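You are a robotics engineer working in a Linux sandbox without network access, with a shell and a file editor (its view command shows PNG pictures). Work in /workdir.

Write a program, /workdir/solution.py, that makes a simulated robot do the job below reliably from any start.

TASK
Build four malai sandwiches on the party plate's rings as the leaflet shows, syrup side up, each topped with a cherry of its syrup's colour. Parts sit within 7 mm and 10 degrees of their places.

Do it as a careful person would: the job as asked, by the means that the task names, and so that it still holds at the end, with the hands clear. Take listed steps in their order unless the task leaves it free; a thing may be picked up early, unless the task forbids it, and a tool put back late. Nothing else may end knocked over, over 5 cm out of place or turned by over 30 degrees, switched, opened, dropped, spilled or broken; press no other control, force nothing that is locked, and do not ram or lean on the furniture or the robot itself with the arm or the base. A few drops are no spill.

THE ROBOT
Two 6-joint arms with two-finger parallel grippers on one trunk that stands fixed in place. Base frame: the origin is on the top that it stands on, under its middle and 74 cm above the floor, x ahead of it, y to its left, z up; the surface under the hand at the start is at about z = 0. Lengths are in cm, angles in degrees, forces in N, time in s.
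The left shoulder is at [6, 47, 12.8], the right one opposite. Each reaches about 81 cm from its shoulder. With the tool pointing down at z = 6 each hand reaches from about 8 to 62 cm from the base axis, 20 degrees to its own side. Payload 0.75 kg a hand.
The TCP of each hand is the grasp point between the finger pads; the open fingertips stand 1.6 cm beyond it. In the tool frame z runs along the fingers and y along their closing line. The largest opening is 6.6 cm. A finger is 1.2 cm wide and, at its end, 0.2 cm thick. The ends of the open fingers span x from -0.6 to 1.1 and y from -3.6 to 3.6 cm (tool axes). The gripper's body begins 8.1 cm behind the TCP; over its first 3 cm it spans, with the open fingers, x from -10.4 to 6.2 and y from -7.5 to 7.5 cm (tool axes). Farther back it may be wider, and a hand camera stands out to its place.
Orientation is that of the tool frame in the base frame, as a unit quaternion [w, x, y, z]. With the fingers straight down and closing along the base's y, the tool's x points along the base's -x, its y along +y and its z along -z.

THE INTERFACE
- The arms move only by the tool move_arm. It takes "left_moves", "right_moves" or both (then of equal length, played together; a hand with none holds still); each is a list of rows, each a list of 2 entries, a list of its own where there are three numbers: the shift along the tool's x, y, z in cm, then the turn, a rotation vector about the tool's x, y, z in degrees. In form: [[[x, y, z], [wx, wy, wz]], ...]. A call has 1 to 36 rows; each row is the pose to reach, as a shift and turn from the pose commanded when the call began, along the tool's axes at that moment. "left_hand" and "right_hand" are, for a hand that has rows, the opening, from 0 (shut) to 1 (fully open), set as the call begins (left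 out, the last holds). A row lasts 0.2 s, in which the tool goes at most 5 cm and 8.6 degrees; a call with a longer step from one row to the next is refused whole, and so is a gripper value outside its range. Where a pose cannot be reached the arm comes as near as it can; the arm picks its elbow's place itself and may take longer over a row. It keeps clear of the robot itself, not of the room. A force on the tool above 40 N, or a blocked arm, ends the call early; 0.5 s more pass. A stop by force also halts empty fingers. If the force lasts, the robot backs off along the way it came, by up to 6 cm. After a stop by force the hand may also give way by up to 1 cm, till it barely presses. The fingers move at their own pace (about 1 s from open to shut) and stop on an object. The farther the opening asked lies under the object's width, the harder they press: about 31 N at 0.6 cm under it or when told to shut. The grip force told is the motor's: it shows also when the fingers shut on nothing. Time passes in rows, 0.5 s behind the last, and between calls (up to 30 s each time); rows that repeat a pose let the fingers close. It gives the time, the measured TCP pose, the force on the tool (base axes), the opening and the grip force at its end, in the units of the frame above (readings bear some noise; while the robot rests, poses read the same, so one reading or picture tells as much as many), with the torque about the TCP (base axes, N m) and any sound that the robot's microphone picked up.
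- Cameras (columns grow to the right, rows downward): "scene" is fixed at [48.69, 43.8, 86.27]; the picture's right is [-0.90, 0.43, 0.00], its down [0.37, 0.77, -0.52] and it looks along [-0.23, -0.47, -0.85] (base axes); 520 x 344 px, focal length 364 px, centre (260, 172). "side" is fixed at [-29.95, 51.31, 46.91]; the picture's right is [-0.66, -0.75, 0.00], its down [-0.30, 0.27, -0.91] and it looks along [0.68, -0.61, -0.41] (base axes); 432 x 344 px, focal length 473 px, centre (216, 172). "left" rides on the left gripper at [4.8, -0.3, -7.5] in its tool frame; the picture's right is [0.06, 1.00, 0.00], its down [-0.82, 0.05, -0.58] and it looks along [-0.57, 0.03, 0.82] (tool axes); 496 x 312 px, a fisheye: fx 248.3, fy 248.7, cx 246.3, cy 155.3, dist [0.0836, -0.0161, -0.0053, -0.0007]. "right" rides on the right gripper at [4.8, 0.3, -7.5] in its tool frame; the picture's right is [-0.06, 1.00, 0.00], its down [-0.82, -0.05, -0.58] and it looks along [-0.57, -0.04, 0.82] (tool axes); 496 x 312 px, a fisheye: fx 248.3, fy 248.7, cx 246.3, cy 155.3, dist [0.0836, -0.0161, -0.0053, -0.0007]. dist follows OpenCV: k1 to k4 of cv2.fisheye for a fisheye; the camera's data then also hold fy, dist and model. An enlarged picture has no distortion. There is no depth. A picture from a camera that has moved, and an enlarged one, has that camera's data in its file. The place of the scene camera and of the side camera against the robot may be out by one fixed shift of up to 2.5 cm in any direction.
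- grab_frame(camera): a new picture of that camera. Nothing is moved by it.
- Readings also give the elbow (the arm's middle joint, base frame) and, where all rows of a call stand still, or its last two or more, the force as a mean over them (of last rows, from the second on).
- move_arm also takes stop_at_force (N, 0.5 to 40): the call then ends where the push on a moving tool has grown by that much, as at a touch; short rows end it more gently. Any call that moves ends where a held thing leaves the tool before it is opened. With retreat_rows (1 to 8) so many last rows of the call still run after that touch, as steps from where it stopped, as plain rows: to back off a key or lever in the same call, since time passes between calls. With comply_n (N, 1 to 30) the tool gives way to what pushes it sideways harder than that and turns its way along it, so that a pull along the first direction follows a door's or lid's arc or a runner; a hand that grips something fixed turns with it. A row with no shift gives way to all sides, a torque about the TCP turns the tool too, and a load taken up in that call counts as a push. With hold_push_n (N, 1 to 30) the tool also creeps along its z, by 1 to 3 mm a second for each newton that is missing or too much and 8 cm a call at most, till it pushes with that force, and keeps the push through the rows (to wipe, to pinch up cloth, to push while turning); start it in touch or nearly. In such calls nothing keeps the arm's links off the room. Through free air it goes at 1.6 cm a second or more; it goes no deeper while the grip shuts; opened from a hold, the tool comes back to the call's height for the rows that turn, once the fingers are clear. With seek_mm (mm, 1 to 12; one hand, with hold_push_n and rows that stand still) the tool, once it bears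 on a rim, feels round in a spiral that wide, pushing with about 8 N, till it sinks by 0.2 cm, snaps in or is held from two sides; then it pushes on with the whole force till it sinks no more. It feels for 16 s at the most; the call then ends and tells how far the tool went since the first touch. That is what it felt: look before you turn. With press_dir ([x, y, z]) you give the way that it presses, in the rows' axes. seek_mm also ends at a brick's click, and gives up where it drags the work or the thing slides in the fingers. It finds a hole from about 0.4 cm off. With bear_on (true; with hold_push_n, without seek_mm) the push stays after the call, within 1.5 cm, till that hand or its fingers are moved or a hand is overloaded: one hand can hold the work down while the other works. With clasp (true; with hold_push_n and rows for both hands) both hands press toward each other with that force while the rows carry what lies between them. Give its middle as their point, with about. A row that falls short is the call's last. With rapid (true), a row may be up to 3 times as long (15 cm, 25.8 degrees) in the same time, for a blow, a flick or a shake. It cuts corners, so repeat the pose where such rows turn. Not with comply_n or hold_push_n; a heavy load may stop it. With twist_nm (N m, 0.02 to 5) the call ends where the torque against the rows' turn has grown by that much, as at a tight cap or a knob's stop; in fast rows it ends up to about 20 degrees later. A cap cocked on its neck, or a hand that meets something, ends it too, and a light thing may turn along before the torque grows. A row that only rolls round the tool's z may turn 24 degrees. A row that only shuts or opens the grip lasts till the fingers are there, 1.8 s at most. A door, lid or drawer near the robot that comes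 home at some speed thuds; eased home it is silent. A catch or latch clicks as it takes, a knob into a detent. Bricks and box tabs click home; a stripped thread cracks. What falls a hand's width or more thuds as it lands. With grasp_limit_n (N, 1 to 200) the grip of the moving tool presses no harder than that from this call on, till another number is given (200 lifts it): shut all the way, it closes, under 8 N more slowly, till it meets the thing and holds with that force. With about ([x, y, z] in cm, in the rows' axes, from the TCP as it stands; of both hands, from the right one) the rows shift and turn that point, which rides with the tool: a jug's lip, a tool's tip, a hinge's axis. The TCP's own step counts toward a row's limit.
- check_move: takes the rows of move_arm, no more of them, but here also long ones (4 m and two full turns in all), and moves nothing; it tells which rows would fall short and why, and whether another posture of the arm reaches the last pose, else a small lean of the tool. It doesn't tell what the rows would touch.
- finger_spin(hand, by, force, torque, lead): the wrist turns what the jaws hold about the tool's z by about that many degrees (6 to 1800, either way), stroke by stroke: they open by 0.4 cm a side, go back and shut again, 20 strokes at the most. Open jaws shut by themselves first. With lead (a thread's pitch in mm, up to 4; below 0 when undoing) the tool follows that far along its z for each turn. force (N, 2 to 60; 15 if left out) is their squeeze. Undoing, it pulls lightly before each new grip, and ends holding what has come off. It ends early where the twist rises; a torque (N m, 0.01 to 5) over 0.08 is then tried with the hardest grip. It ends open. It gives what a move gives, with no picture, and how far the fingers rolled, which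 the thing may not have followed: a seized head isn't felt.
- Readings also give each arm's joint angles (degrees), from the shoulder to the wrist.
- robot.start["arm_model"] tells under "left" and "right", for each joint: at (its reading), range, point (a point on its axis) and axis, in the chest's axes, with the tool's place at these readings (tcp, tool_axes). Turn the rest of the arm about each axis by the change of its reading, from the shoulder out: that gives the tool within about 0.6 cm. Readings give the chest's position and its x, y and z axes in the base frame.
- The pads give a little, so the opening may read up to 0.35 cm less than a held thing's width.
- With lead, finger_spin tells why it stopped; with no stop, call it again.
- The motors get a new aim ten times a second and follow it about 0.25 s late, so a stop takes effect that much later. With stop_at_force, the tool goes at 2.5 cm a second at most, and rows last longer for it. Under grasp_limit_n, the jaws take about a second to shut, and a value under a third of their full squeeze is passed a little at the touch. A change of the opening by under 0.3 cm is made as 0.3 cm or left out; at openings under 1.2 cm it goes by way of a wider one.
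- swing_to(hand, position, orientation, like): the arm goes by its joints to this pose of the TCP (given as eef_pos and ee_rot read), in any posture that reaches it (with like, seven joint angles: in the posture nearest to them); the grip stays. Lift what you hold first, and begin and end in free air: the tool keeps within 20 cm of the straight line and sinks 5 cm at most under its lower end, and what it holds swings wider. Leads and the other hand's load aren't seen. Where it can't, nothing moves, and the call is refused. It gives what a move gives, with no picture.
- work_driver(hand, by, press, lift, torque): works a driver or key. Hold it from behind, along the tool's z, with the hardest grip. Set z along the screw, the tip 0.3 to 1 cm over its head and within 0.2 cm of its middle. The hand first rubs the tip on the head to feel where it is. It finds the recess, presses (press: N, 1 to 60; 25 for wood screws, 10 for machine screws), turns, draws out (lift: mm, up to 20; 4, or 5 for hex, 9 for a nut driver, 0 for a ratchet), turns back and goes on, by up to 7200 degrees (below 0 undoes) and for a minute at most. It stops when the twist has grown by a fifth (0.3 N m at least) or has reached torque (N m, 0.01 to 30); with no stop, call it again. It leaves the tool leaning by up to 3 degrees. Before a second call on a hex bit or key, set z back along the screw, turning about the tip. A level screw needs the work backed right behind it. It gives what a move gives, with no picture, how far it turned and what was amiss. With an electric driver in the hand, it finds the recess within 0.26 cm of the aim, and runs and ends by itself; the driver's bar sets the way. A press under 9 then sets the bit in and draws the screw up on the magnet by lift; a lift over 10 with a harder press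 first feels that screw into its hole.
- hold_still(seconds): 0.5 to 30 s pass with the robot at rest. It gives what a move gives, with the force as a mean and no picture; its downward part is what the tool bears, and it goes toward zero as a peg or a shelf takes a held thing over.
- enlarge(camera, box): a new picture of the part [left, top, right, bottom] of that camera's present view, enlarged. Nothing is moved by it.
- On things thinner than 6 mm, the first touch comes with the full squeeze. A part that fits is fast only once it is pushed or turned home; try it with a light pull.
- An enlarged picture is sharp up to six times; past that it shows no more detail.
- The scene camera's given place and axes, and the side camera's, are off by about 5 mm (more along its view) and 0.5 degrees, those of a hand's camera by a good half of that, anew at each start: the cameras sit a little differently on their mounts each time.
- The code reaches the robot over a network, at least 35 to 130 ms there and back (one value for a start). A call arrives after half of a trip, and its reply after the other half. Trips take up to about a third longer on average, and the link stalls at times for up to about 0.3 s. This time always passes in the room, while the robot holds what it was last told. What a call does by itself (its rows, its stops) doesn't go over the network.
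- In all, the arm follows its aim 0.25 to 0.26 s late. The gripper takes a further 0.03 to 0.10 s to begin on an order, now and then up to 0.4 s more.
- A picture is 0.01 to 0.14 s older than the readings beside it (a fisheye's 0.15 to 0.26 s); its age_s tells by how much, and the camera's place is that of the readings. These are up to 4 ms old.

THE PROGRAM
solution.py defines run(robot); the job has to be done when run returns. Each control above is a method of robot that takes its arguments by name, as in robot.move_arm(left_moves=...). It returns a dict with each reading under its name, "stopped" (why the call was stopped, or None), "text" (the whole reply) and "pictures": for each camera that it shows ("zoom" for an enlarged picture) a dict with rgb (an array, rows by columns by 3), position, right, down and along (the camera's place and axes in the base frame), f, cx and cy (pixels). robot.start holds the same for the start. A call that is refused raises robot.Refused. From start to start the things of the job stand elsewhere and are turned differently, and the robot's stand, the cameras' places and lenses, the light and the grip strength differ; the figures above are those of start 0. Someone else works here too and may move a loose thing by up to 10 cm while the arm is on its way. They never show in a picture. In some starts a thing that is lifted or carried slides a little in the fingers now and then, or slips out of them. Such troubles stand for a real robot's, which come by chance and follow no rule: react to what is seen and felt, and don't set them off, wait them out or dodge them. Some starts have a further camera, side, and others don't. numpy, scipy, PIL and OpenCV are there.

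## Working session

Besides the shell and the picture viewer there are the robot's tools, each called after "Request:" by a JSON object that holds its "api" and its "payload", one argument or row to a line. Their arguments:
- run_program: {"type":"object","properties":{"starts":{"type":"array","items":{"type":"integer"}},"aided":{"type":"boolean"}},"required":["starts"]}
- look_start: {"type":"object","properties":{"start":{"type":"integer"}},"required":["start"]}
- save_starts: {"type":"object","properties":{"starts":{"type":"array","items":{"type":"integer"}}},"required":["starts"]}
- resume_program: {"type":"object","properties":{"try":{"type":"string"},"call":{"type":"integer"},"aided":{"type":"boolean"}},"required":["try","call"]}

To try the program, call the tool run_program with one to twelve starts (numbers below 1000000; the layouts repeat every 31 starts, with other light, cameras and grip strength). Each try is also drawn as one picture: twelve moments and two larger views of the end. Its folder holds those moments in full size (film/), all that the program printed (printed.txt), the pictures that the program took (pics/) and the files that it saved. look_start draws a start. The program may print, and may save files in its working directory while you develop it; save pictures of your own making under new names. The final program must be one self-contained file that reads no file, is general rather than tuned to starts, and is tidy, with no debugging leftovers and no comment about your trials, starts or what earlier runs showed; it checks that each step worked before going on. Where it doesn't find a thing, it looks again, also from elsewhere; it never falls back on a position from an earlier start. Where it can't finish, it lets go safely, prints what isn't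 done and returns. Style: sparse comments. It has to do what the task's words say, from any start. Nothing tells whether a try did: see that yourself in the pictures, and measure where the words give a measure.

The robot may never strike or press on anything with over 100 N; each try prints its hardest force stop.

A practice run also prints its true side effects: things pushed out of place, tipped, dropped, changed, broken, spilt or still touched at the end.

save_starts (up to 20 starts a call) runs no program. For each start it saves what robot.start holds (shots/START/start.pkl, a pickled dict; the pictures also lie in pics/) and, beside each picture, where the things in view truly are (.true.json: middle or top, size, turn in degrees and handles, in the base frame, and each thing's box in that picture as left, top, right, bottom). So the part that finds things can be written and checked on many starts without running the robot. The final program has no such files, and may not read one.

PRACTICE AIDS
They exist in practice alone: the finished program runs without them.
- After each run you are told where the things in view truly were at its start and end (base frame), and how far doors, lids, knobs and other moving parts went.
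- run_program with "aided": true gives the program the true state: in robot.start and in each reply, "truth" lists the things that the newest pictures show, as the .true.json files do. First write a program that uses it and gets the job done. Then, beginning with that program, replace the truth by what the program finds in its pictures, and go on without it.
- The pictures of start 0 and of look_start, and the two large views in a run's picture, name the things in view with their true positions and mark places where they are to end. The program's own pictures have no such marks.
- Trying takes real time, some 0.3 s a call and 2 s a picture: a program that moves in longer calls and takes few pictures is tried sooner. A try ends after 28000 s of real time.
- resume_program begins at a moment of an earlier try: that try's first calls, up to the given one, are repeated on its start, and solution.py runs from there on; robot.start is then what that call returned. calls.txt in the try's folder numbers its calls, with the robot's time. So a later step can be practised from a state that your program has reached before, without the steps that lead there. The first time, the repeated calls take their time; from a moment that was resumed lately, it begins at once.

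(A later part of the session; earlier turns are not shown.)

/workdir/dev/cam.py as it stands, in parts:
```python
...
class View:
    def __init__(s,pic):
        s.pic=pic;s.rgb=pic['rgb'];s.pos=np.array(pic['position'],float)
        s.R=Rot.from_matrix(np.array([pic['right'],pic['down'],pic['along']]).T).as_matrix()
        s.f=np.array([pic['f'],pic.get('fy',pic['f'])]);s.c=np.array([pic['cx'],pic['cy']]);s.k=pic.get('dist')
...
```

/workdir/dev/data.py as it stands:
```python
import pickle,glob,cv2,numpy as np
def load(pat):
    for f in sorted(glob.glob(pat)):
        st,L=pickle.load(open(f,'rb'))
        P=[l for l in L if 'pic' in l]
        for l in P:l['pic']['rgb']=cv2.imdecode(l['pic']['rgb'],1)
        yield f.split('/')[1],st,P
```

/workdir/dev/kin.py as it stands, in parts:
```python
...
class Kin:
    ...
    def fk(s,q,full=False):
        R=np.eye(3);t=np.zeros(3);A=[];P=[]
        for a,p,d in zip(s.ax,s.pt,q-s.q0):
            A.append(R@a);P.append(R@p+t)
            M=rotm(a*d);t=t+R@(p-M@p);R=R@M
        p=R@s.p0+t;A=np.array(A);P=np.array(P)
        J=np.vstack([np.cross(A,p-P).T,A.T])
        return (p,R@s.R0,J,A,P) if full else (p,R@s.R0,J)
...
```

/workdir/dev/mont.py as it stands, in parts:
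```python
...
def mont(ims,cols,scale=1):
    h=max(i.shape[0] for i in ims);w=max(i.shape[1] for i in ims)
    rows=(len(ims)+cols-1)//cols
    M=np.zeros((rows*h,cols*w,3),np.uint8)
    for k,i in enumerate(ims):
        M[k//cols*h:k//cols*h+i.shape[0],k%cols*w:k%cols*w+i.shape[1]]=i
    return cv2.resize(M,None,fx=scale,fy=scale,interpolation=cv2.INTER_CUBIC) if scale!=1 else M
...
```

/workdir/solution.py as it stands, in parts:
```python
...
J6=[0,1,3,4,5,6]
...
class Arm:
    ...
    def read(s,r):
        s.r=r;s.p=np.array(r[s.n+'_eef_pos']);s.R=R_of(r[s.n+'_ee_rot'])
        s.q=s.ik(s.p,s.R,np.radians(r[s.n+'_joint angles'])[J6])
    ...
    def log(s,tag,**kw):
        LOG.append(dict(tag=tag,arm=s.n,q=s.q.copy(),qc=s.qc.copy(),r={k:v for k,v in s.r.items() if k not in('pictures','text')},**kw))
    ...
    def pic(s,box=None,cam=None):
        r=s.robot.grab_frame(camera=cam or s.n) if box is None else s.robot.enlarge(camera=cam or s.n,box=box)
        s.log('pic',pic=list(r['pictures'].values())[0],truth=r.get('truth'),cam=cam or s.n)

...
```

```bash
mkdir -p /workdir/src; cd /workdir; cat > src/a_base.py <<'E'
"""Builds four malai sandwiches on the party plate, guided by the hand cameras."""
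import cv2
import numpy as np
from scipy.spatial.transform import Rotation

UP = np.array([0.0, 0.0, 1.0])

# Parts, in cm: radius, height, and the (radius, height) profile of the outline that is fitted.
RADIUS = {"red": 2.7, "green": 2.7, "cheese": 2.5, "bread": 2.7, "red cherry": 1.0, "green cherry": 1.0}
HEIGHT = {"red": 1.2, "green": 1.2, "cheese": 0.9, "bread": 1.2, "red cherry": 1.6, "green cherry": 1.6}
SYRUP = [(2.7, 0.8), (2.7, 1.0), (2.6, 1.2)]
CHERRY = [(np.cos(a), 0.7 + np.sin(a)) for a in np.linspace(-0.7, 1.2, 12)]
PROFILE = {"red": SYRUP, "green": SYRUP, "red cherry": CHERRY, "green cherry": CHERRY,
           "cheese": [(2.4, 0.0), (2.5, 0.15), (2.5, 0.75), (2.4, 0.9)],
           "bread": [(2.5, 0.0), (2.7, 0.3), (2.7, 0.9), (2.5, 1.2)]}

# The plate in its own frame; x points away from the robot.
RINGS = np.array([[4.7, 4.7], [4.7, -4.7], [-4.7, 4.7], [-4.7, -4.7]])
RING_RADIUS, PLATE_FLOOR = 3.25, 0.5
BLUE_HALF, PLATE_HALF, RIM_HEIGHT = 10.88, 11.8, 1.62

# The end of a finger in the tool frame.
TIP_Z, TIP_X, FULL_OPEN = 1.6, (-0.11, 0.92), 6.6


def rotm(v):
    return Rotation.from_rotvec(v).as_matrix()


def rotv(R):
    return Rotation.from_matrix(R).as_rotvec()


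def from_quat(q):
    return Rotation.from_quat([q[1], q[2], q[3], q[0]]).as_matrix()


def from_axes(x, y, z):
    return Rotation.from_matrix(np.array([x, y, z], float).T).as_matrix()


def unit(v):
    return v / (np.linalg.norm(v, axis=-1, keepdims=True) + 1e-12)


def dist(a, b):
    return float(np.hypot(a[0] - b[0], a[1] - b[1]))


def wrap(a, period=2 * np.pi):
    return (a + period / 2) % period - period / 2


def squircle(half, angle):
    c, s = np.cos(angle), np.sin(angle)
    r = half / (np.abs(c) ** 5 + np.abs(s) ** 5) ** 0.2
    return np.stack([r * c, r * s], -1)


E
cat > src/b_view.py <<'E'
class View:
    """A picture with its camera's place (pos) and axes (the columns of R)."""

    def __init__(self, pic):
        self.rgb = np.asarray(pic["rgb"], np.float32)
        self.pos = np.array(pic["position"], float)
        self.R = from_axes(pic["right"], pic["down"], pic["along"])
        self.f = np.array([pic["f"], pic.get("fy", pic["f"])])
        self.c = np.array([pic["cx"], pic["cy"]])
        self.k = pic.get("dist")
        self.free = np.ones(self.rgb.shape[:2], np.float32)

    def project(self, X):
        C = (X - self.pos) @ self.R
        r = np.hypot(C[..., 0], C[..., 1]) + 1e-9
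        t = np.arctan2(r, C[..., 2])
        if self.k is None:
            scale = np.tan(np.minimum(t, 1.4))
        else:
            scale = t * np.polyval([*self.k[::-1], 1.0], np.minimum(t * t, 1.7))
        return C[..., :2] * (scale / r)[..., None] * self.f + self.c

    def sample(self, X):
        """Colours at a two-dimensional array of points, and which of them are in sight."""
        uv = self.project(X).astype(np.float32)
        rgb = cv2.remap(self.rgb, uv, None, cv2.INTER_LINEAR, borderMode=cv2.BORDER_REPLICATE)
        return rgb, cv2.remap(self.free, uv, None, cv2.INTER_LINEAR) > 0.99

    def plan(self, centre, half, z, step):
        """The level plane at height z as seen from above: its points, their colours, and which are in sight."""
        g = np.arange(-half, half + 1e-6, step)
        X = np.stack(np.meshgrid(centre[0] + g, centre[1] + g, [z], indexing="ij"), -1)[:, :, 0]
        rgb, seen = self.sample(X)
        ray = X - self.pos
        return X, rgb, seen & (-ray[..., 2] > 0.42 * np.linalg.norm(ray, axis=-1))

    def hide(self, outline):
        cv2.fillPoly(self.free, [np.round(outline).astype(np.int32)], 0)
        cv2.polylines(self.free, [np.round(outline).astype(np.int32)], True, 0, 7)

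    def hide_fingers(self, p, R, width):
        for side in (-1, 1):
            edge = np.array([[-1.7, 0, -6], [TIP_X[0], 0, TIP_Z], [TIP_X[1], 0, TIP_Z], [1.6, 3.6, -2.8], [2.4, 9, -5]])
            edge[:, 1] = side * (edge[:, 1] + width / 2)
            edge = np.vstack([np.linspace(a, b, 8) for a, b in zip(edge, edge[1:])])
            uv = self.project(p + edge @ R.T)
            far = self.c[0] + side * 1000
            self.hide(np.vstack([uv, [[far, uv[-1, 1]], [far, 1000], [uv[0, 0], 1000]]]))


def find_edges(view, X, along, outward, reach, score):
    """Searches across a model outline. Gives the normals of its sight planes, the edge points and their strength."""
    N = unit(np.cross(along, X - view.pos))
    N *= np.sign((N * outward).sum(1))[:, None]
    pixel = np.linalg.norm(X - view.pos, axis=1) / view.f[0]
    steps = np.arange(-2 * reach - 16, 2 * reach + 17) / 2
    rgb, seen = view.sample(X[:, None] + N[:, None] * (pixel[:, None] * steps)[..., None])
    s = score(cv2.GaussianBlur(rgb, (9, 1), 1.5), pixel)
    s = np.where(cv2.erode(seen.astype(np.uint8), np.ones((1, 9), np.uint8)) > 0, s, 0)[:, 15:-15]
    best = s[:, 1:-1].argmax(1) + 1
    a, b, c = (s[np.arange(len(X)), best + i] for i in (-1, 0, 1))
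    offset = steps[15 + best] + 0.25 * (a - c) / np.minimum(a - 2 * b + c, -1e-6)
    strength = np.where((a > 0) & (c > 0) & (b >= a) & (b >= c), b, 0)
    return N, X + N * (pixel * np.clip(offset, -reach, reach))[:, None], strength


def rigid_step(view, X, N, found, weight, centre, prior, scale):
    """Robust shift and turn about centre that bring X onto the found edges; also misses in pixels and information."""
    gain = view.f[0] / np.linalg.norm(X - view.pos, axis=1)
    A = np.c_[N, np.cross(X - centre, N)][:, :len(prior[0])] * gain[:, None]
    b = ((found - X) * N).sum(1) * gain
    aim, stiff = prior[0], 1 / np.square(prior[1])
    x = np.zeros(len(aim))
    for s in scale * np.array([4, 2, 1.5, 1, 1]):
        w = weight / (1 + ((b - A @ x) / s) ** 2) ** 2
        info = (A.T * w) @ A
        x = np.linalg.solve(info + np.diag(stiff), (A.T * w) @ b + stiff * aim)
    return x, b - A @ x, info


def shifted(a, n):
    return np.roll(a, -n, axis=1)


def fall(a):
    return shifted(a, -2) - shifted(a, 2)


def blueness(rgb):
    return (rgb[..., 2] - rgb[..., 0]) / (rgb[..., 2] + rgb[..., 0] + 20)


def camera_shift(view):
    """How far a camera, given in the tool frame, sits off its stated place, judged by the open fingertips."""
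    X, along, outward = [], [], []
    for side in (-1, 1):
        low, top = (np.array([x, side * (FULL_OPEN / 2 + 0.04), TIP_Z]) for x in TIP_X)
        for start, way, out in ((low, top - low, [0, -side, 0]), (low, [-0.2, 0, -1.2], [0, -side, 0]),
                                (top, [0, side * 0.92, -0.8], [1, 0, 0])):
            X += [start + np.array(way) * u for u in np.linspace(0.15, 0.85, 12)]
            along += [way] * 12
            outward += [out] * 12
    X, along, outward = (np.array(a, float) for a in (X, along, outward))
    N = unit(np.cross(along, X - view.pos))
    N *= np.sign((N * outward).sum(1))[:, None]
    grid = np.mgrid[-1.2:1.21:0.08, -1.2:1.21:0.08, -0.9:0.91:0.3].reshape(3, -1).T[:, None]
    inner, outer = (np.log(view.sample(X[::3] + grid + N[::3] * d)[0].max(-1) + 20) for d in (-0.1, 0.1))
    t = grid[np.clip(outer - inner, -0.6, 0.6).sum(1).argmax(), 0]
    for reach in (4, 3, 2, 2):
        N, found, strength = find_edges(view, X + t, along, outward, reach, lambda rgb, _: -fall(rgb.sum(-1)))
        step, miss, _ = rigid_step(view, X + t, N, found, 1.0 * (strength > 20), t, (-t, np.ones(3)), 1.0)
        t = t + step
    return -t, np.mean((strength > 20) & (np.abs(miss) < 0.8))


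def plate_outline():
    a, b = np.arange(48) * np.pi / 24, np.arange(160) * np.pi / 80
    radial = np.tile(np.c_[np.cos(a), np.sin(a), 0 * a], (4, 1))
    rings = np.repeat(np.c_[RINGS, [PLATE_FLOOR] * 4], len(a), 0) + RING_RADIUS * radial
    rim = np.c_[squircle(BLUE_HALF, b), 0 * b + RIM_HEIGHT]
    along = np.vstack([np.cross(UP, radial), unit(np.roll(rim, -1, 0) - np.roll(rim, 1, 0))])
    return np.vstack([rings, rim]), along, np.arange(len(along)) < len(rings)


def fit_plate(view, centre, R, reaches):
    """Fits the rings and the rim. Gives the plate's centre, axes and their information, or None."""
    model, tangent, is_ring = plate_outline()

    def score(rgb, pixel):
        red, blue = rgb[..., 0], (blueness(rgb) > 0.13) & (rgb[..., 2] > 50)
        n = np.clip(np.round(0.3 / pixel + 3), 4, 15).astype(int)[:, None]
        i, j = np.arange(len(red))[:, None], np.arange(red.shape[1])
        a, b = np.maximum(j - n, 0), np.minimum(j + n, j[-1])
        line = (red - (red[i, a] + red[i, b]) / 2) * (blue[i, a] & blue[i, b] & (red > np.maximum(red[i, a], red[i, b]) + 8))
        rim = -fall(red) * (shifted(blue, -5) & ~shifted(blue, 5) & (shifted(red, 5) > 90))
        return np.where(is_ring[:, None], line, rim)

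    start, turned = centre, np.zeros(3)
    for reach in reaches:
        X, along = centre + model @ R.T, tangent @ R.T
        N, found, strength = find_edges(view, X, along, np.cross(along, R[:, 2]), reach, score)
        prior = (np.r_[start - centre, -turned], np.array([3, 3, 1, 0.05, 0.05, 0.3]) / max(1, reach / 4))
        x, miss, info = rigid_step(view, X, N, found, 1.0 * (strength > 12), centre, prior, max(0.8, reach / 4))
        centre, R, turned = centre + x[:3], rotm(x[3:]) @ R, turned + x[3:]
    good = (strength > 12) & (np.abs(miss) < 1)
    seen = view.sample(X[None])[1][0]
    if min(good[is_ring].sum(), good[~is_ring].sum()) < 18 or good.sum() < max(60, 0.4 * seen.sum()):
        return None
    if R[2, 2] < np.cos(0.2) or abs(centre[2]) > 3:
        return None
    return centre, R, info, good.sum(), seen.sum(), np.median(np.abs(miss[good]))


def spot_plate(view):
    """Rough centre and axes of the plate, from its blue face."""
    X, rgb, seen = view.plan((30, 0), 50, 1.0, 0.5)
    face = np.where((blueness(rgb) > 0.13) & (rgb[..., 2] > 50), 1, -1).astype(np.float32) * seen
    g = np.mgrid[-14:14.1:0.5, -14:14.1:0.5]
    best = (0, None, None)
    for yaw in np.radians(np.arange(-45, 45, 5)):
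        size = np.hypot(*g) / np.linalg.norm(squircle(1, np.arctan2(g[1], g[0]) - yaw), axis=-1)
        kernel = np.where(size < 7.5, 0.3, np.where(size < BLUE_HALF, 1, np.where(size < 13, -1, 0)))
        match = cv2.filter2D(face, -1, kernel.astype(np.float32), borderType=cv2.BORDER_CONSTANT)
        match[cv2.blur(np.maximum(face, 0), (35, 35)) < 0.2] = 0
        i = np.unravel_index(match.argmax(), match.shape)
        if match[i] > best[0]:
            best = (match[i], X[i] - UP, rotm(UP * yaw))
    return best[1:] if best[0] > 300 else None


E
cat > dev/lib.py <<'E'
import glob,sys
sys.path.insert(0,'/workdir/dev')
src=''.join(open(f).read() for f in sorted(glob.glob('/workdir/src/*.py')))
open('/workdir/dev/built.py','w').write(src)
from built import *
np.set_printoptions(precision=2,suppress=True,linewidth=220)
E
cat > dev/f3.py <<'E'
from lib import *
from data import load;from mont import mont
import time
def toolview(pic,st,a):
    v=View(pic);R=from_quat(st[a+'_ee_rot']);p=np.array(st[a+'_eef_pos']);v.pos=R.T@(v.pos-p);v.R=R.T@v.R;return v
ims=[]
for name,st,P in load('runs/006*/log.pkl'):
    for a in('left','right'):
        Q=[l for l in P if l['arm']==a and 'dist' in l['pic']]
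        v=toolview(Q[0]['pic'],Q[0]['r'],a);o=[]
        for S in (Q[:4]+Q[-3:],Q[:4],Q[-1:],Q[2:3]):
            v.rgb=np.median([l['pic']['rgb'].astype(np.float32) for l in S],0)
            t0=time.time();t,g=camera_shift(v);o+=list(t)+[g]
        print(name,a[0],np.array(o),round(time.time()-t0,2))
        v.pos=v.pos+o[:3];v.hide_fingers(np.zeros(3),np.eye(3),6.6)
        im=255*(Q[-1]['pic']['rgb']/255)**.5;im[...,1]+=60*(1-v.free);ims.append(im.clip(0,255).astype(np.uint8)[...,::-1])
import pickle
L=pickle.load(open('runs/005_start10/log.pkl','rb'))
print([(i,l['arm'],l['r'][l['arm']+'_grip_width'],'dist' in l['pic']) for i,l in enumerate(L) if 'pic' in l and l['r'][l['arm']+'_grip_width']<6])
cv2.imwrite('dev/m.png',mont(ims[:6],3))
E
python dev/f3.py
```

```text
006_start31 l [-0.33  0.3   0.25  1.   -0.33  0.3   0.25  1.   -0.32  0.3   0.25  1.   -0.32  0.31  0.25  1.  ] 0.03
006_start31 r [ 0.23 -0.14 -0.14  1.    0.23 -0.14 -0.15  1.    0.22 -0.14 -0.14  0.97  0.23 -0.14 -0.15  0.97] 0.04
006_start36 l [-0.06 -0.12 -0.39  1.   -0.06 -0.12 -0.39  1.   -0.06 -0.13 -0.39  1.   -0.06 -0.12 -0.39  0.99] 0.04
006_start36 r [ 0.11 -0.16 -0.12  1.    0.11 -0.15 -0.12  1.    0.1  -0.15 -0.11  0.96  0.12 -0.15 -0.15  0.97] 0.04
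006_start38 l [-0.29  0.42  0.48  0.89 -0.3   0.42  0.48  0.89 -0.29  0.42  0.47  0.85 -0.29  0.42  0.49  0.85] 0.03
006_start38 r [0.11 0.15 0.13 1.   0.11 0.15 0.13 1.   0.11 0.15 0.13 0.97 0.11 0.15 0.14 1.  ] 0.04
006_start44 l [ 0.49  0.05 -0.29  1.    0.49  0.05 -0.29  1.    0.49  0.05 -0.28  1.    0.49  0.06 -0.28  0.99] 0.04
006_start44 r [ 0.17 -0.09 -0.08  1.    0.16 -0.09 -0.08  1.    0.17 -0.09 -0.08  0.93  0.16 -0.08 -0.08  0.97] 0.04
006_start50 l [ 0.33  0.28 -0.17  1.    0.33  0.29 -0.17  1.    0.33  0.28 -0.17  1.    0.32  0.29 -0.16  1.  ] 0.03
006_start50 r [ 0.39  0.18 -0.38  1.    0.39  0.18 -0.39  1.    0.38  0.18 -0.39  0.92  0.39  0.19 -0.4   1.  ] 0.04
006_start55 l [-0.19  0.17 -0.4   1.   -0.19  0.17 -0.4   1.   -0.19  0.16 -0.4   0.9  -0.19  0.17 -0.39  0.99] 0.04
006_start55 r [0.06 0.2  0.05 1.   0.06 0.2  0.04 1.   0.06 0.2  0.04 0.94 0.06 0.2  0.05 0.97] 0.04
006_start58 l [-0.25  0.03 -0.16  1.   -0.25  0.04 -0.15  1.   -0.25  0.03 -0.15  1.   -0.25  0.03 -0.14  1.  ] 0.04
006_start58 r [-0.29  0.11  0.25  1.   -0.29  0.11  0.25  1.   -0.29  0.11  0.24  0.97 -0.3   0.1   0.27  0.99] 0.04
006_start61 l [-0.35  0.08 -0.24  0.99 -0.35  0.08 -0.24  1.   -0.35  0.08 -0.24  0.96 -0.35  0.08 -0.23  0.99] 0.03
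006_start61 r [ 0.1  -0.08 -0.23  1.    0.09 -0.08 -0.22  1.    0.1  -0.09 -0.24  0.94  0.09 -0.08 -0.22  1.  ] 0.03
[(57, 'left', 3.31, False), (59, 'left', 0.0, False), (118, 'right', 3.31, False), (120, 'right', 0.0, False)]
```

View /workdir/dev/m.png

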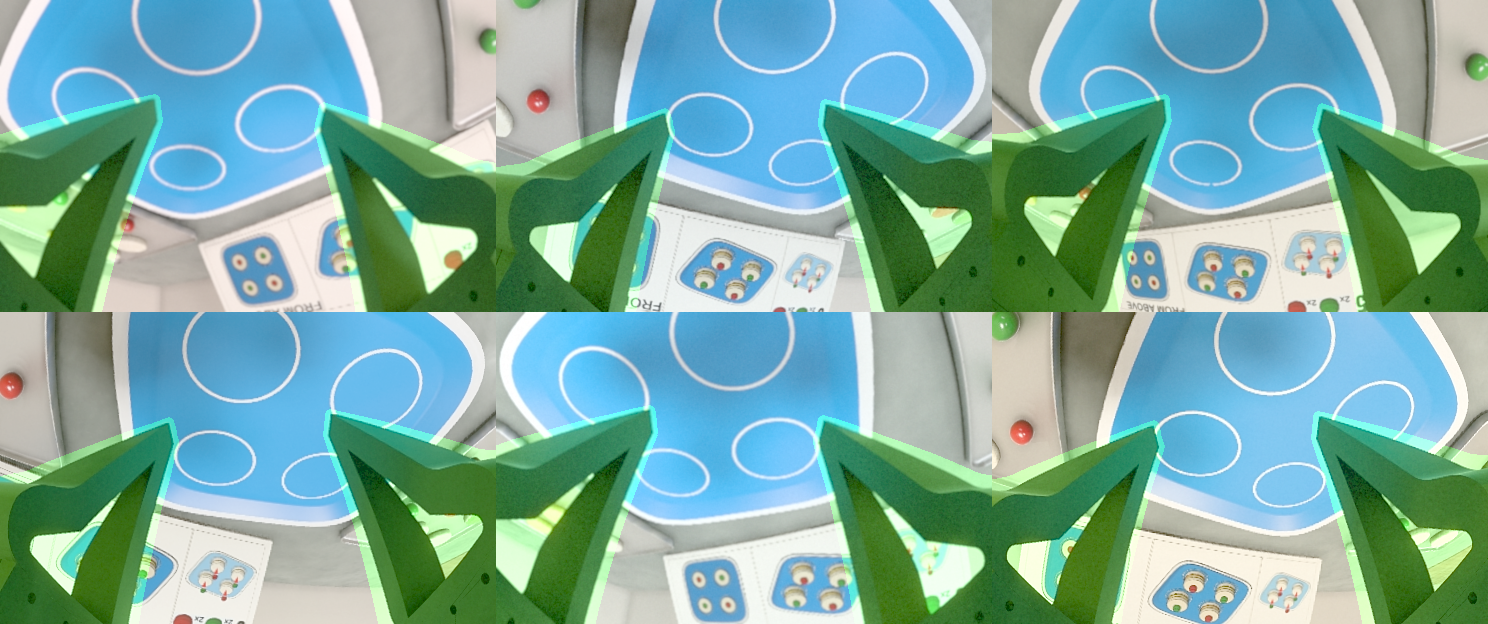

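```bash
cd /workdir; cat > dev/f4.py <<'E'
from lib import *
from data import load;from kin import Kin,J6
import pickle,time
def toolview(pic,st,a):
    v=View(pic);R=from_quat(st[a+'_ee_rot']);p=np.array(st[a+'_eef_pos']);v.pos=R.T@(v.pos-p);v.R=R.T@v.R;return v
S=[]
for s in range(31):
    d=pickle.load(open(f'shots/{s}/start.pkl','rb'))
    for a in('left','right'):
        t,g=camera_shift(toolview(d['pictures'][a],d,a));S.append(list(t)+[g])
S=np.array(S);print(S.mean(0),S.std(0),S[:,3].min(),np.abs(S).max(0))
def runs():
    for s in(10,2,17):
        L=pickle.load(open(f'runs/005_start{s}/log.pkl','rb'));yield f'005_{s}',pickle.load(open(f'shots/{s}/start.pkl','rb')),[l for l in L if 'pic' in l]
    yield from load('runs/006*/log.pkl')
OUT=[]
for name,st,P in runs():
    pl=[t for l in P for t in (l['truth'] or []) if t['name']=='party plate'][0];c=np.r_[pl['centre'][:2],0];Rp=rotm(UP*wrap(np.radians(pl['yaw']),np.pi/2))
    for a in('left','right'):
        Q=[l for l in P if l['arm']==a and 'dist' in l['pic']]
        sh=np.median([camera_shift(toolview(l['pic'],l['r'],a))[0] for l in Q[:5]],0);rows=[]
        for l in Q:
            v=View(l['pic']);R=from_quat(l['r'][a+'_ee_rot']);p=np.array(l['r'][a+'_eef_pos']);v.pos=v.pos+R@sh;v.hide_fingers(p,R,6.6)
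            t0=time.time();g=spot_plate(v);t1=time.time()
            f=g and fit_plate(v,*g,(24,16,8,4,3,2))
            if not f:
                if dist(p,c)<20:print(name,a,'no fit',p,g and g[0]-c)
                continue
            Rf=f[1]@rotm(UP*np.round(rotv(f[1].T@Rp)[2]/(np.pi/2))*np.pi/2)
            M=Rp@Rf.T;pt=c+M@(p-f[0]);sd=np.sqrt(np.diag(np.linalg.inv(f[2])))*.5
            rows.append(dict(q=l['q'],dp=pt-p,dr=rotv(M),p=p,c=f[0],info=f[2],n=f[3],e=f[0]-c,er=rotv(M.T)))
            if name[-2:] in('10','36'):print(name,a[0],p,f[3:5],'%.2f'%f[5],'dp',pt-p,'dr',np.degrees(rotv(M)),'sd',sd[:3],np.degrees(sd[3:]),'%.2f %.2f'%(t1-t0,time.time()-t1))
        OUT.append((name,a,{k:st[k] for k in('arm_model','chest position')},sh,rows))
pickle.dump(OUT,open('dev/platefits.pkl','wb'))
E
python dev/f4.py
```

```text
[ 0.04 -0.01 -0.11  0.98] [0.3  0.19 0.31 0.04] 0.8472222222222222 [0.81 0.47 0.68 1.  ]
005_10 l [24.03 23.96 19.94] (np.int64(152), np.int64(156)) 0.05 dp [ 0.15 -0.34  0.04] dr [-1.88 -1.21 -2.51] sd [0.02 0.07 0.06] [0.15 0.24 0.13] 0.05 0.02
005_10 l [22.45  0.27 18.  ] (np.int64(292), np.int64(298)) 0.08 dp [-0.27 -0.46  0.14] dr [-2.37 -0.73 -2.41] sd [0.01 0.01 0.02] [0.1  0.11 0.05] 0.05 0.03
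005_10 l [24.69 -1.65  9.04] (np.int64(249), np.int64(256)) 0.08 dp [-0.24 -0.61  0.14] dr [-2.45 -0.69 -2.45] sd [0.01 0.   0.01] [0.07 0.07 0.04] 0.05 0.02
005_10 l [24.51 -1.69  9.07] (np.int64(254), np.int64(259)) 0.07 dp [-0.31 -0.66  0.35] dr [-2.1  -1.12 -2.54] sd [0.01 0.01 0.01] [0.05 0.06 0.05] 0.04 0.02
005_10 l [24.8  -1.52  6.06] (np.int64(240), np.int64(244)) 0.10 dp [-0.36 -0.66  0.36] dr [-2.18 -1.11 -2.56] sd [0.01 0.   0.01] [0.05 0.05 0.04] 0.05 0.02
005_10 l [26.62 -3.59  9.15] (np.int64(243), np.int64(247)) 0.07 dp [-0.3  -0.65  0.36] dr [-2.1  -1.18 -2.51] sd [0.01 0.01 0.01] [0.05 0.06 0.04] 0.04 0.02
005_10 l [26.8  -3.52  6.22] (np.int64(229), np.int64(233)) 0.08 dp [-0.34 -0.68  0.36] dr [-2.1  -1.16 -2.53] sd [0.   0.   0.01] [0.04 0.05 0.04] 0.05 0.03
005_10 l [21.68 -1.66  9.06] (np.int64(252), np.int64(260)) 0.08 dp [-0.41 -0.58  0.16] dr [-2.27 -0.63 -2.46] sd [0.01 0.01 0.01] [0.08 0.06 0.05] 0.05 0.02
005_10 l [16.59  4.29 11.93] (np.int64(311), np.int64(318)) 0.06 dp [-0.28 -0.52  0.16] dr [-2.45 -0.45 -2.39] sd [0.02 0.01 0.02] [0.07 0.07 0.06] 0.05 0.02
005_10 l [14.02 26.08 12.06] (np.int64(261), np.int64(279)) 0.11 dp [-0.07 -0.42 -0.01] dr [-2.51 -0.72 -2.35] sd [0.05 0.07 0.04] [0.08 0.1  0.14] 0.05 0.02
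005_10 r [ 24.01 -36.98  19.86] (np.int64(136), np.int64(140)) 0.05 dp [-0.26  0.1   0.13] dr [ 0.2   0.2  -0.58] sd [0.02 0.07 0.07] [0.19 0.29 0.13] 0.05 0.02
005_10 r [ 22.6  -15.65  17.92] (np.int64(285), np.int64(304)) 0.08 dp [-0.11  0.06 -0.01] dr [ 0.08  0.27 -0.57] sd [0.01 0.01 0.02] [0.1  0.13 0.06] 0.04 0.02
005_10 r [ 24.7  -13.8    8.84] (np.int64(248), np.int64(255)) 0.06 dp [-0.06  0.09 -0.08] dr [ 0.15  0.43 -0.69] sd [0.01 0.   0.01] [0.07 0.06 0.04] 0.05 0.02
005_10 r [ 24.5  -13.69   9.21] (np.int64(252), np.int64(260)) 0.09 dp [-0.01  0.05 -0.14] dr [-0.03  0.38 -0.89] sd [0.01 0.01 0.01] [0.06 0.07 0.05] 0.05 0.02
005_10 r [ 24.58 -13.68   5.92] (np.int64(233), np.int64(235)) 0.08 dp [ 0.05  0.1  -0.12] dr [ 0.15  0.24 -0.83] sd [0.01 0.01 0.01] [0.05 0.05 0.05] 0.05 0.03
005_10 r [ 26.61 -11.76   9.01] (np.int64(231), np.int64(236)) 0.09 dp [ 0.03  0.07 -0.13] dr [ 0.13  0.23 -0.79] sd [0.01 0.01 0.01] [0.05 0.06 0.04] 0.05 0.02
005_10 r [ 26.73 -11.76   5.97] (np.int64(219), np.int64(222)) 0.10 dp [ 0.06  0.08 -0.11] dr [ 0.12  0.19 -0.85] sd [0.   0.   0.01] [0.05 0.06 0.04] 0.04 0.02
005_10 r [ 21.64 -13.71   8.93] (np.int64(226), np.int64(255)) 0.07 dp [ 0.03  0.14 -0.06] dr [-0.24  0.19 -0.75] sd [0.01 0.   0.01] [0.09 0.07 0.05] 0.04 0.02
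005_10 r [ 16.51 -19.86  12.05] (np.int64(323), np.int64(337)) 0.07 dp [-0.07  0.14 -0.04] dr [ 0.04  0.25 -0.78] sd [0.01 0.01 0.02] [0.07 0.07 0.06] 0.04 0.02
005_10 r [ 13.95 -26.17  12.08] (np.int64(331), np.int64(336)) 0.08 dp [-0.2   0.2  -0.03] dr [ 0.07  0.21 -0.69] sd [0.02 0.02 0.02] [0.06 0.07 0.08] 0.04 0.02
005_2 left no fit [34.   16.03  9.96] None
006_start31 right no fit [ 37.17 -27.1   10.07] [9.1 1.2 0. ]
006_start36 l [30.1  27.21 21.82] (np.int64(203), np.int64(219)) 0.05 dp [-0.27 -0.39  0.  ] dr [-2.34  0.1   0.12] sd [0.02 0.06 0.06] [0.15 0.19 0.14] 0.05 0.02
006_start36 l [38.22 26.91 19.81] (np.int64(153), np.int64(156)) 0.06 dp [-0.14 -0.23  0.09] dr [-2.31 -0.16  0.22] sd [0.02 0.06 0.06] [0.18 0.24 0.14] 0.05 0.02
006_start36 l [28.32 13.17  9.98] (np.int64(227), np.int64(230)) 0.10 dp [-0.12 -0.24 -0.06] dr [-2.01  0.33  0.85] sd [0.02 0.03 0.03] [0.06 0.1  0.09] 0.05 0.02
006_start36 l [37.12 13.19  9.91] (np.int64(133), np.int64(137)) 0.04 dp [-0.09 -0.17 -0.01] dr [-1.88  0.34  0.56] sd [0.01 0.02 0.02] [0.08 0.17 0.13] 0.05 0.02
006_start36 left no fit [38.26 13.12  5.07] None
006_start36 l [30.2   2.36 15.03] (np.int64(285), np.int64(289)) 0.06 dp [-0.14 -0.3  -0.12] dr [-1.94  0.94  0.13] sd [0.01 0.01 0.02] [0.09 0.1  0.05] 0.05 0.03
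006_start36 l [31.04  0.46  9.04] (np.int64(253), np.int64(256)) 0.08 dp [-0.01 -0.22 -0.06] dr [-1.85  0.63  0.54] sd [0.01 0.01 0.01] [0.05 0.07 0.05] 0.04 0.03
006_start36 l [31.97 -1.2   8.17] (np.int64(224), np.int64(229)) 0.09 dp [-0.06 -0.2  -0.19] dr [-1.83  0.74  0.27] sd [0.01 0.01 0.01] [0.07 0.05 0.04] 0.05 0.03
006_start36 r [  8.04 -26.84  21.89] (np.int64(162), np.int64(164)) 0.07 dp [ 0.23 -0.18 -0.19] dr [ 0.88 -0.09  3.93] sd [0.14 0.05 0.12] [0.29 0.23 0.15] 0.05 0.02
006_start36 r [ 30.17 -27.    21.87] (np.int64(212), np.int64(228)) 0.04 dp [ 0.21 -0.1  -0.1 ] dr [-0.1   0.16  4.07] sd [0.01 0.03 0.05] [0.17 0.17 0.09] 0.04 0.02
006_start36 r [ 38.01 -27.16  19.85] (np.int64(198), np.int64(212)) 0.05 dp [ 0.18 -0.04 -0.1 ] dr [-0.11  0.12  4.07] sd [0.01 0.04 0.05] [0.16 0.17 0.09] 0.04 0.03
006_start36 r [ 29.09 -14.64  14.84] (np.int64(266), np.int64(273)) 0.06 dp [ 0.2  -0.08 -0.18] dr [-0.07  0.34  4.15] sd [0.01 0.01 0.02] [0.1  0.09 0.05] 0.05 0.03
006_start36 r [ 30.25 -13.05   8.98] (np.int64(242), np.int64(250)) 0.09 dp [ 0.19  0.01 -0.15] dr [-0.65 -0.48  4.25] sd [0.01 0.01 0.01] [0.07 0.07 0.05] 0.05 0.02
006_start36 r [ 31.3  -11.32   7.95] (np.int64(224), np.int64(229)) 0.07 dp [ 0.21 -0.04 -0.13] dr [-0.87 -0.23  4.28] sd [0.01 0.   0.01] [0.06 0.04 0.05] 0.04 0.02
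006_start38 right no fit [ 28.34 -12.59   8.01] [1.3 2.6 0. ]
006_start44 left no fit [29.47 13.87  5.11] None
006_start55 right no fit [ 37.2  -27.18   9.98] [2.2 0.4 0. ]
006_start55 right no fit [ 38.12 -27.28   5.09] None
006_start58 left no fit [37.36 14.94 10.  ] [3.6 0.3 0. ]
006_start58 right no fit [31.05 -9.69  8.08] [1.1 2.8 0. ]
006_start61 left no fit [29.16 11.27  5.05] None
006_start61 left no fit [38.1  11.25  5.08] None
```

```bash
cd /workdir; cat > dev/f5.py <<'E'
from lib import *
from kin import Kin
import pickle
OUT=pickle.load(open('dev/platefits.pkl','rb'))
for name,a,st,sh,rows in OUT:
    if len(rows)<8 or name[:3]!='005':continue
    K=Kin(st,a);A=[];b=[]
    for r in rows:
        p,R,J=K.fk(r['q']);rad=np.hypot(*(p-K.pt[0])[:2])
        A.append(J*np.r_[1,1,1,20,20,20][:,None]);b.append(np.r_[r['dp'],r['dr']*20])
    A=np.vstack(A);b=np.concatenate(b);x=np.linalg.solve(A.T@A+np.eye(6)*10,A.T@b);e=(b-A@x).reshape(-1,6)
    print(name,a,len(rows),'dq',np.degrees(x),'res pos',e[:,:3].std(0),'rot',np.degrees(e[:,3:].std(0)/20))
    if name=='005_2':
        for r,ee in zip(rows,e):
            p,R,J=K.fk(r['q']);print('   q',np.degrees(r['q']).round(),'dq',np.degrees(np.linalg.solve(J,np.r_[r['dp'],r['dr']])))
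for name,a,st,sh,rows in OUT:
    if name[:3]=='005':continue
    K=Kin(st,a);D=np.array([np.degrees(np.linalg.solve(K.fk(r['q'])[2],np.r_[r['dp'],r['dr']])) for r in rows])
    print(name,a[0],len(rows),np.median(D,0),D.std(0))
E
python dev/f5.py
```

```text
005_10 left 10 dq [ 0.46 -0.73  0.89  0.14 -2.54 -1.96] res pos [0.06 0.09 0.08] rot [0.11 0.06 0.04]
005_10 right 10 dq [-0.04  0.23 -0.19  0.32  0.09  0.56] res pos [0.1  0.04 0.05] rot [0.1  0.1  0.07]
005_2 left 12 dq [ 1.92  0.35 -0.11 -3.08 -1.93 -1.92] res pos [0.3  0.12 0.06] rot [0.14 0.28 0.09]
   q [ 52. -12. 109.   0.  84.  52.] dq [ 2.38 -0.09  0.09 -3.06 -1.36 -1.56]
   q [ 51. -14. 131.  -4.  47.  13.] dq [ 3.25 -0.08  0.48 -4.33 -2.11  0.34]
   q [ 28.  -2. 118.   0.  65. -42.] dq [ 2.46 -0.62  1.08 -2.97 -2.19 -1.38]
   q [62. 18. 75.  0. 87. 32.] dq [ 1.89  0.58 -0.45 -3.21 -1.71 -1.96]
   q [61. 26. 80. -0. 74.  6.] dq [ 1.81  0.64 -0.58 -3.06 -1.79 -2.03]
   q [ 62.  15. 100.  -3.  46.   9.] dq [ 2.12  0.65 -0.52 -4.07 -1.82 -1.13]
   q [ 62.  17. 103.  -3.  40.   9.] dq [ 2.08  0.62 -0.5  -4.13 -1.82 -1.02]
   q [61. 19. 93. -3. 48.  8.] dq [ 1.98  0.54 -0.4  -3.87 -1.84 -1.43]
   q [61. 22. 95. -3. 43.  8.] dq [ 1.99  0.61 -0.52 -3.98 -1.81 -1.25]
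   q [64. 24. 84. -0. 73. 64.] dq [ 1.76  0.48 -0.31 -3.14 -1.63 -2.07]
   q [ 67.   8. 101.   0.  71.  27.] dq [ 2.04  0.78 -0.62 -3.06 -1.88 -1.77]
   q [ 69. -22. 133.   0.  69.  29.] dq [ 3.41  0.76 -0.12 -3.2  -2.42 -0.34]
005_2 right 9 dq [-0.    0.04 -0.06 -0.79  0.16  2.66] res pos [0.1  0.11 0.05] rot [0.18 0.07 0.06]
   q [62. 16. 78.  0. 86. 31.] dq [-0.12  0.12 -0.2  -0.76  0.39  2.45]
   q [60. 24. 83. -0. 73.  5.] dq [ 0.07  0.05 -0.12 -0.77  0.19  2.63]
   q [ 62.  13. 102.  -3.  45.   9.] dq [-0.07  0.12 -0.14 -0.44  0.06  2.5 ]
   q [ 61.  16. 105.  -3.  40.   8.] dq [-0.02  0.1  -0.21 -0.45  0.13  2.48]
   q [60. 18. 95. -2. 47.  6.] dq [ 0.04  0.07 -0.14 -0.55  0.12  2.65]
   q [60. 20. 98. -3. 42.  7.] dq [ 0.07  0.14 -0.22 -0.57  0.15  2.68]
   q [64. 22. 87.  0. 71. 64.] dq [-0.13  0.25 -0.43 -0.73  0.75  2.45]
   q [ 67.   7. 103.  -0.  71.  27.] dq [-0.23  0.08 -0.09 -0.78  0.27  2.34]
   q [ 69. -22. 133.   0.  69.  29.] dq [-0.85 -0.11  0.36 -0.77 -0.09  1.76]
005_17 left 12 dq [ 0.29  0.37 -0.17 -0.5  -0.19 -0.11] res pos [0.09 0.06 0.05] rot [0.12 0.14 0.09]
005_17 right 10 dq [ 1.17  0.67 -0.28 -2.43 -1.15  3.06] res pos [0.07 0.05 0.05] rot [0.09 0.13 0.13]
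006_start31 l 5 [ 1.09  0.97 -0.68 -4.97  0.9  -2.75] [1.44 1.09 1.4  0.62 0.8  2.34]
006_start31 r 7 [ 0.35  1.03 -1.1  -2.52  1.37 -0.09] [0.48 0.09 0.22 0.21 0.21 0.52]
006_start36 l 7 [-0.38 -0.52  1.01  1.58 -1.91 -0.27] [0.09 0.18 0.14 0.17 0.27 0.15]
006_start36 r 6 [-0.42  0.33 -0.14  0.12  0.03 -4.68] [0.15 0.27 0.31 0.27 0.18 0.31]
006_start38 l 7 [ 0.08 -0.24  0.37 -0.06 -0.02  2.03] [0.36 0.31 0.51 0.11 0.36 0.6 ]
006_start38 r 7 [-1.11 -0.02 -0.03  1.82  0.43 -2.13] [0.32 0.26 0.33 0.14 0.43 0.3 ]
006_start44 l 7 [-0.15  0.32 -0.39 -0.72  1.36  0.  ] [0.2  0.18 0.17 0.11 0.18 0.22]
006_start44 r 8 [-2.2   0.05 -0.68  3.35  1.69 -1.76] [0.35 0.46 0.35 0.43 0.65 0.48]
006_start50 l 6 [-0.71  0.42 -0.66  1.47  0.68  1.13] [0.43 0.15 0.16 0.19 0.18 0.46]
006_start50 r 7 [ 1.52  0.73 -0.43 -3.29 -0.02  0.75] [0.21 0.21 0.28 0.26 0.15 0.33]
006_start55 l 7 [ 1.09 -0.39  0.37 -2.44 -1.85 -0.86] [0.29 0.2  0.23 0.09 0.3  0.4 ]
006_start55 r 7 [ 1.62  0.35 -0.18 -2.61 -0.37  5.36] [0.34 0.22 0.17 0.26 0.19 0.31]
006_start58 l 6 [ 0.32 -0.7   1.14 -0.48 -1.03 -3.06] [0.26 0.28 0.49 0.27 0.39 0.44]
006_start58 r 5 [-0.8   0.26 -0.21  1.49  0.27  1.79] [0.27 0.46 0.2  0.14 0.61 0.39]
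006_start61 l 7 [-1.8  -0.09  0.43  3.26  1.56  0.1 ] [0.12 0.18 0.36 0.1  0.21 0.17]
006_start61 r 7 [-0.23  0.5  -0.18 -0.2  -0.04  0.28] [0.25 0.21 0.34 0.14 0.17 0.28]
```

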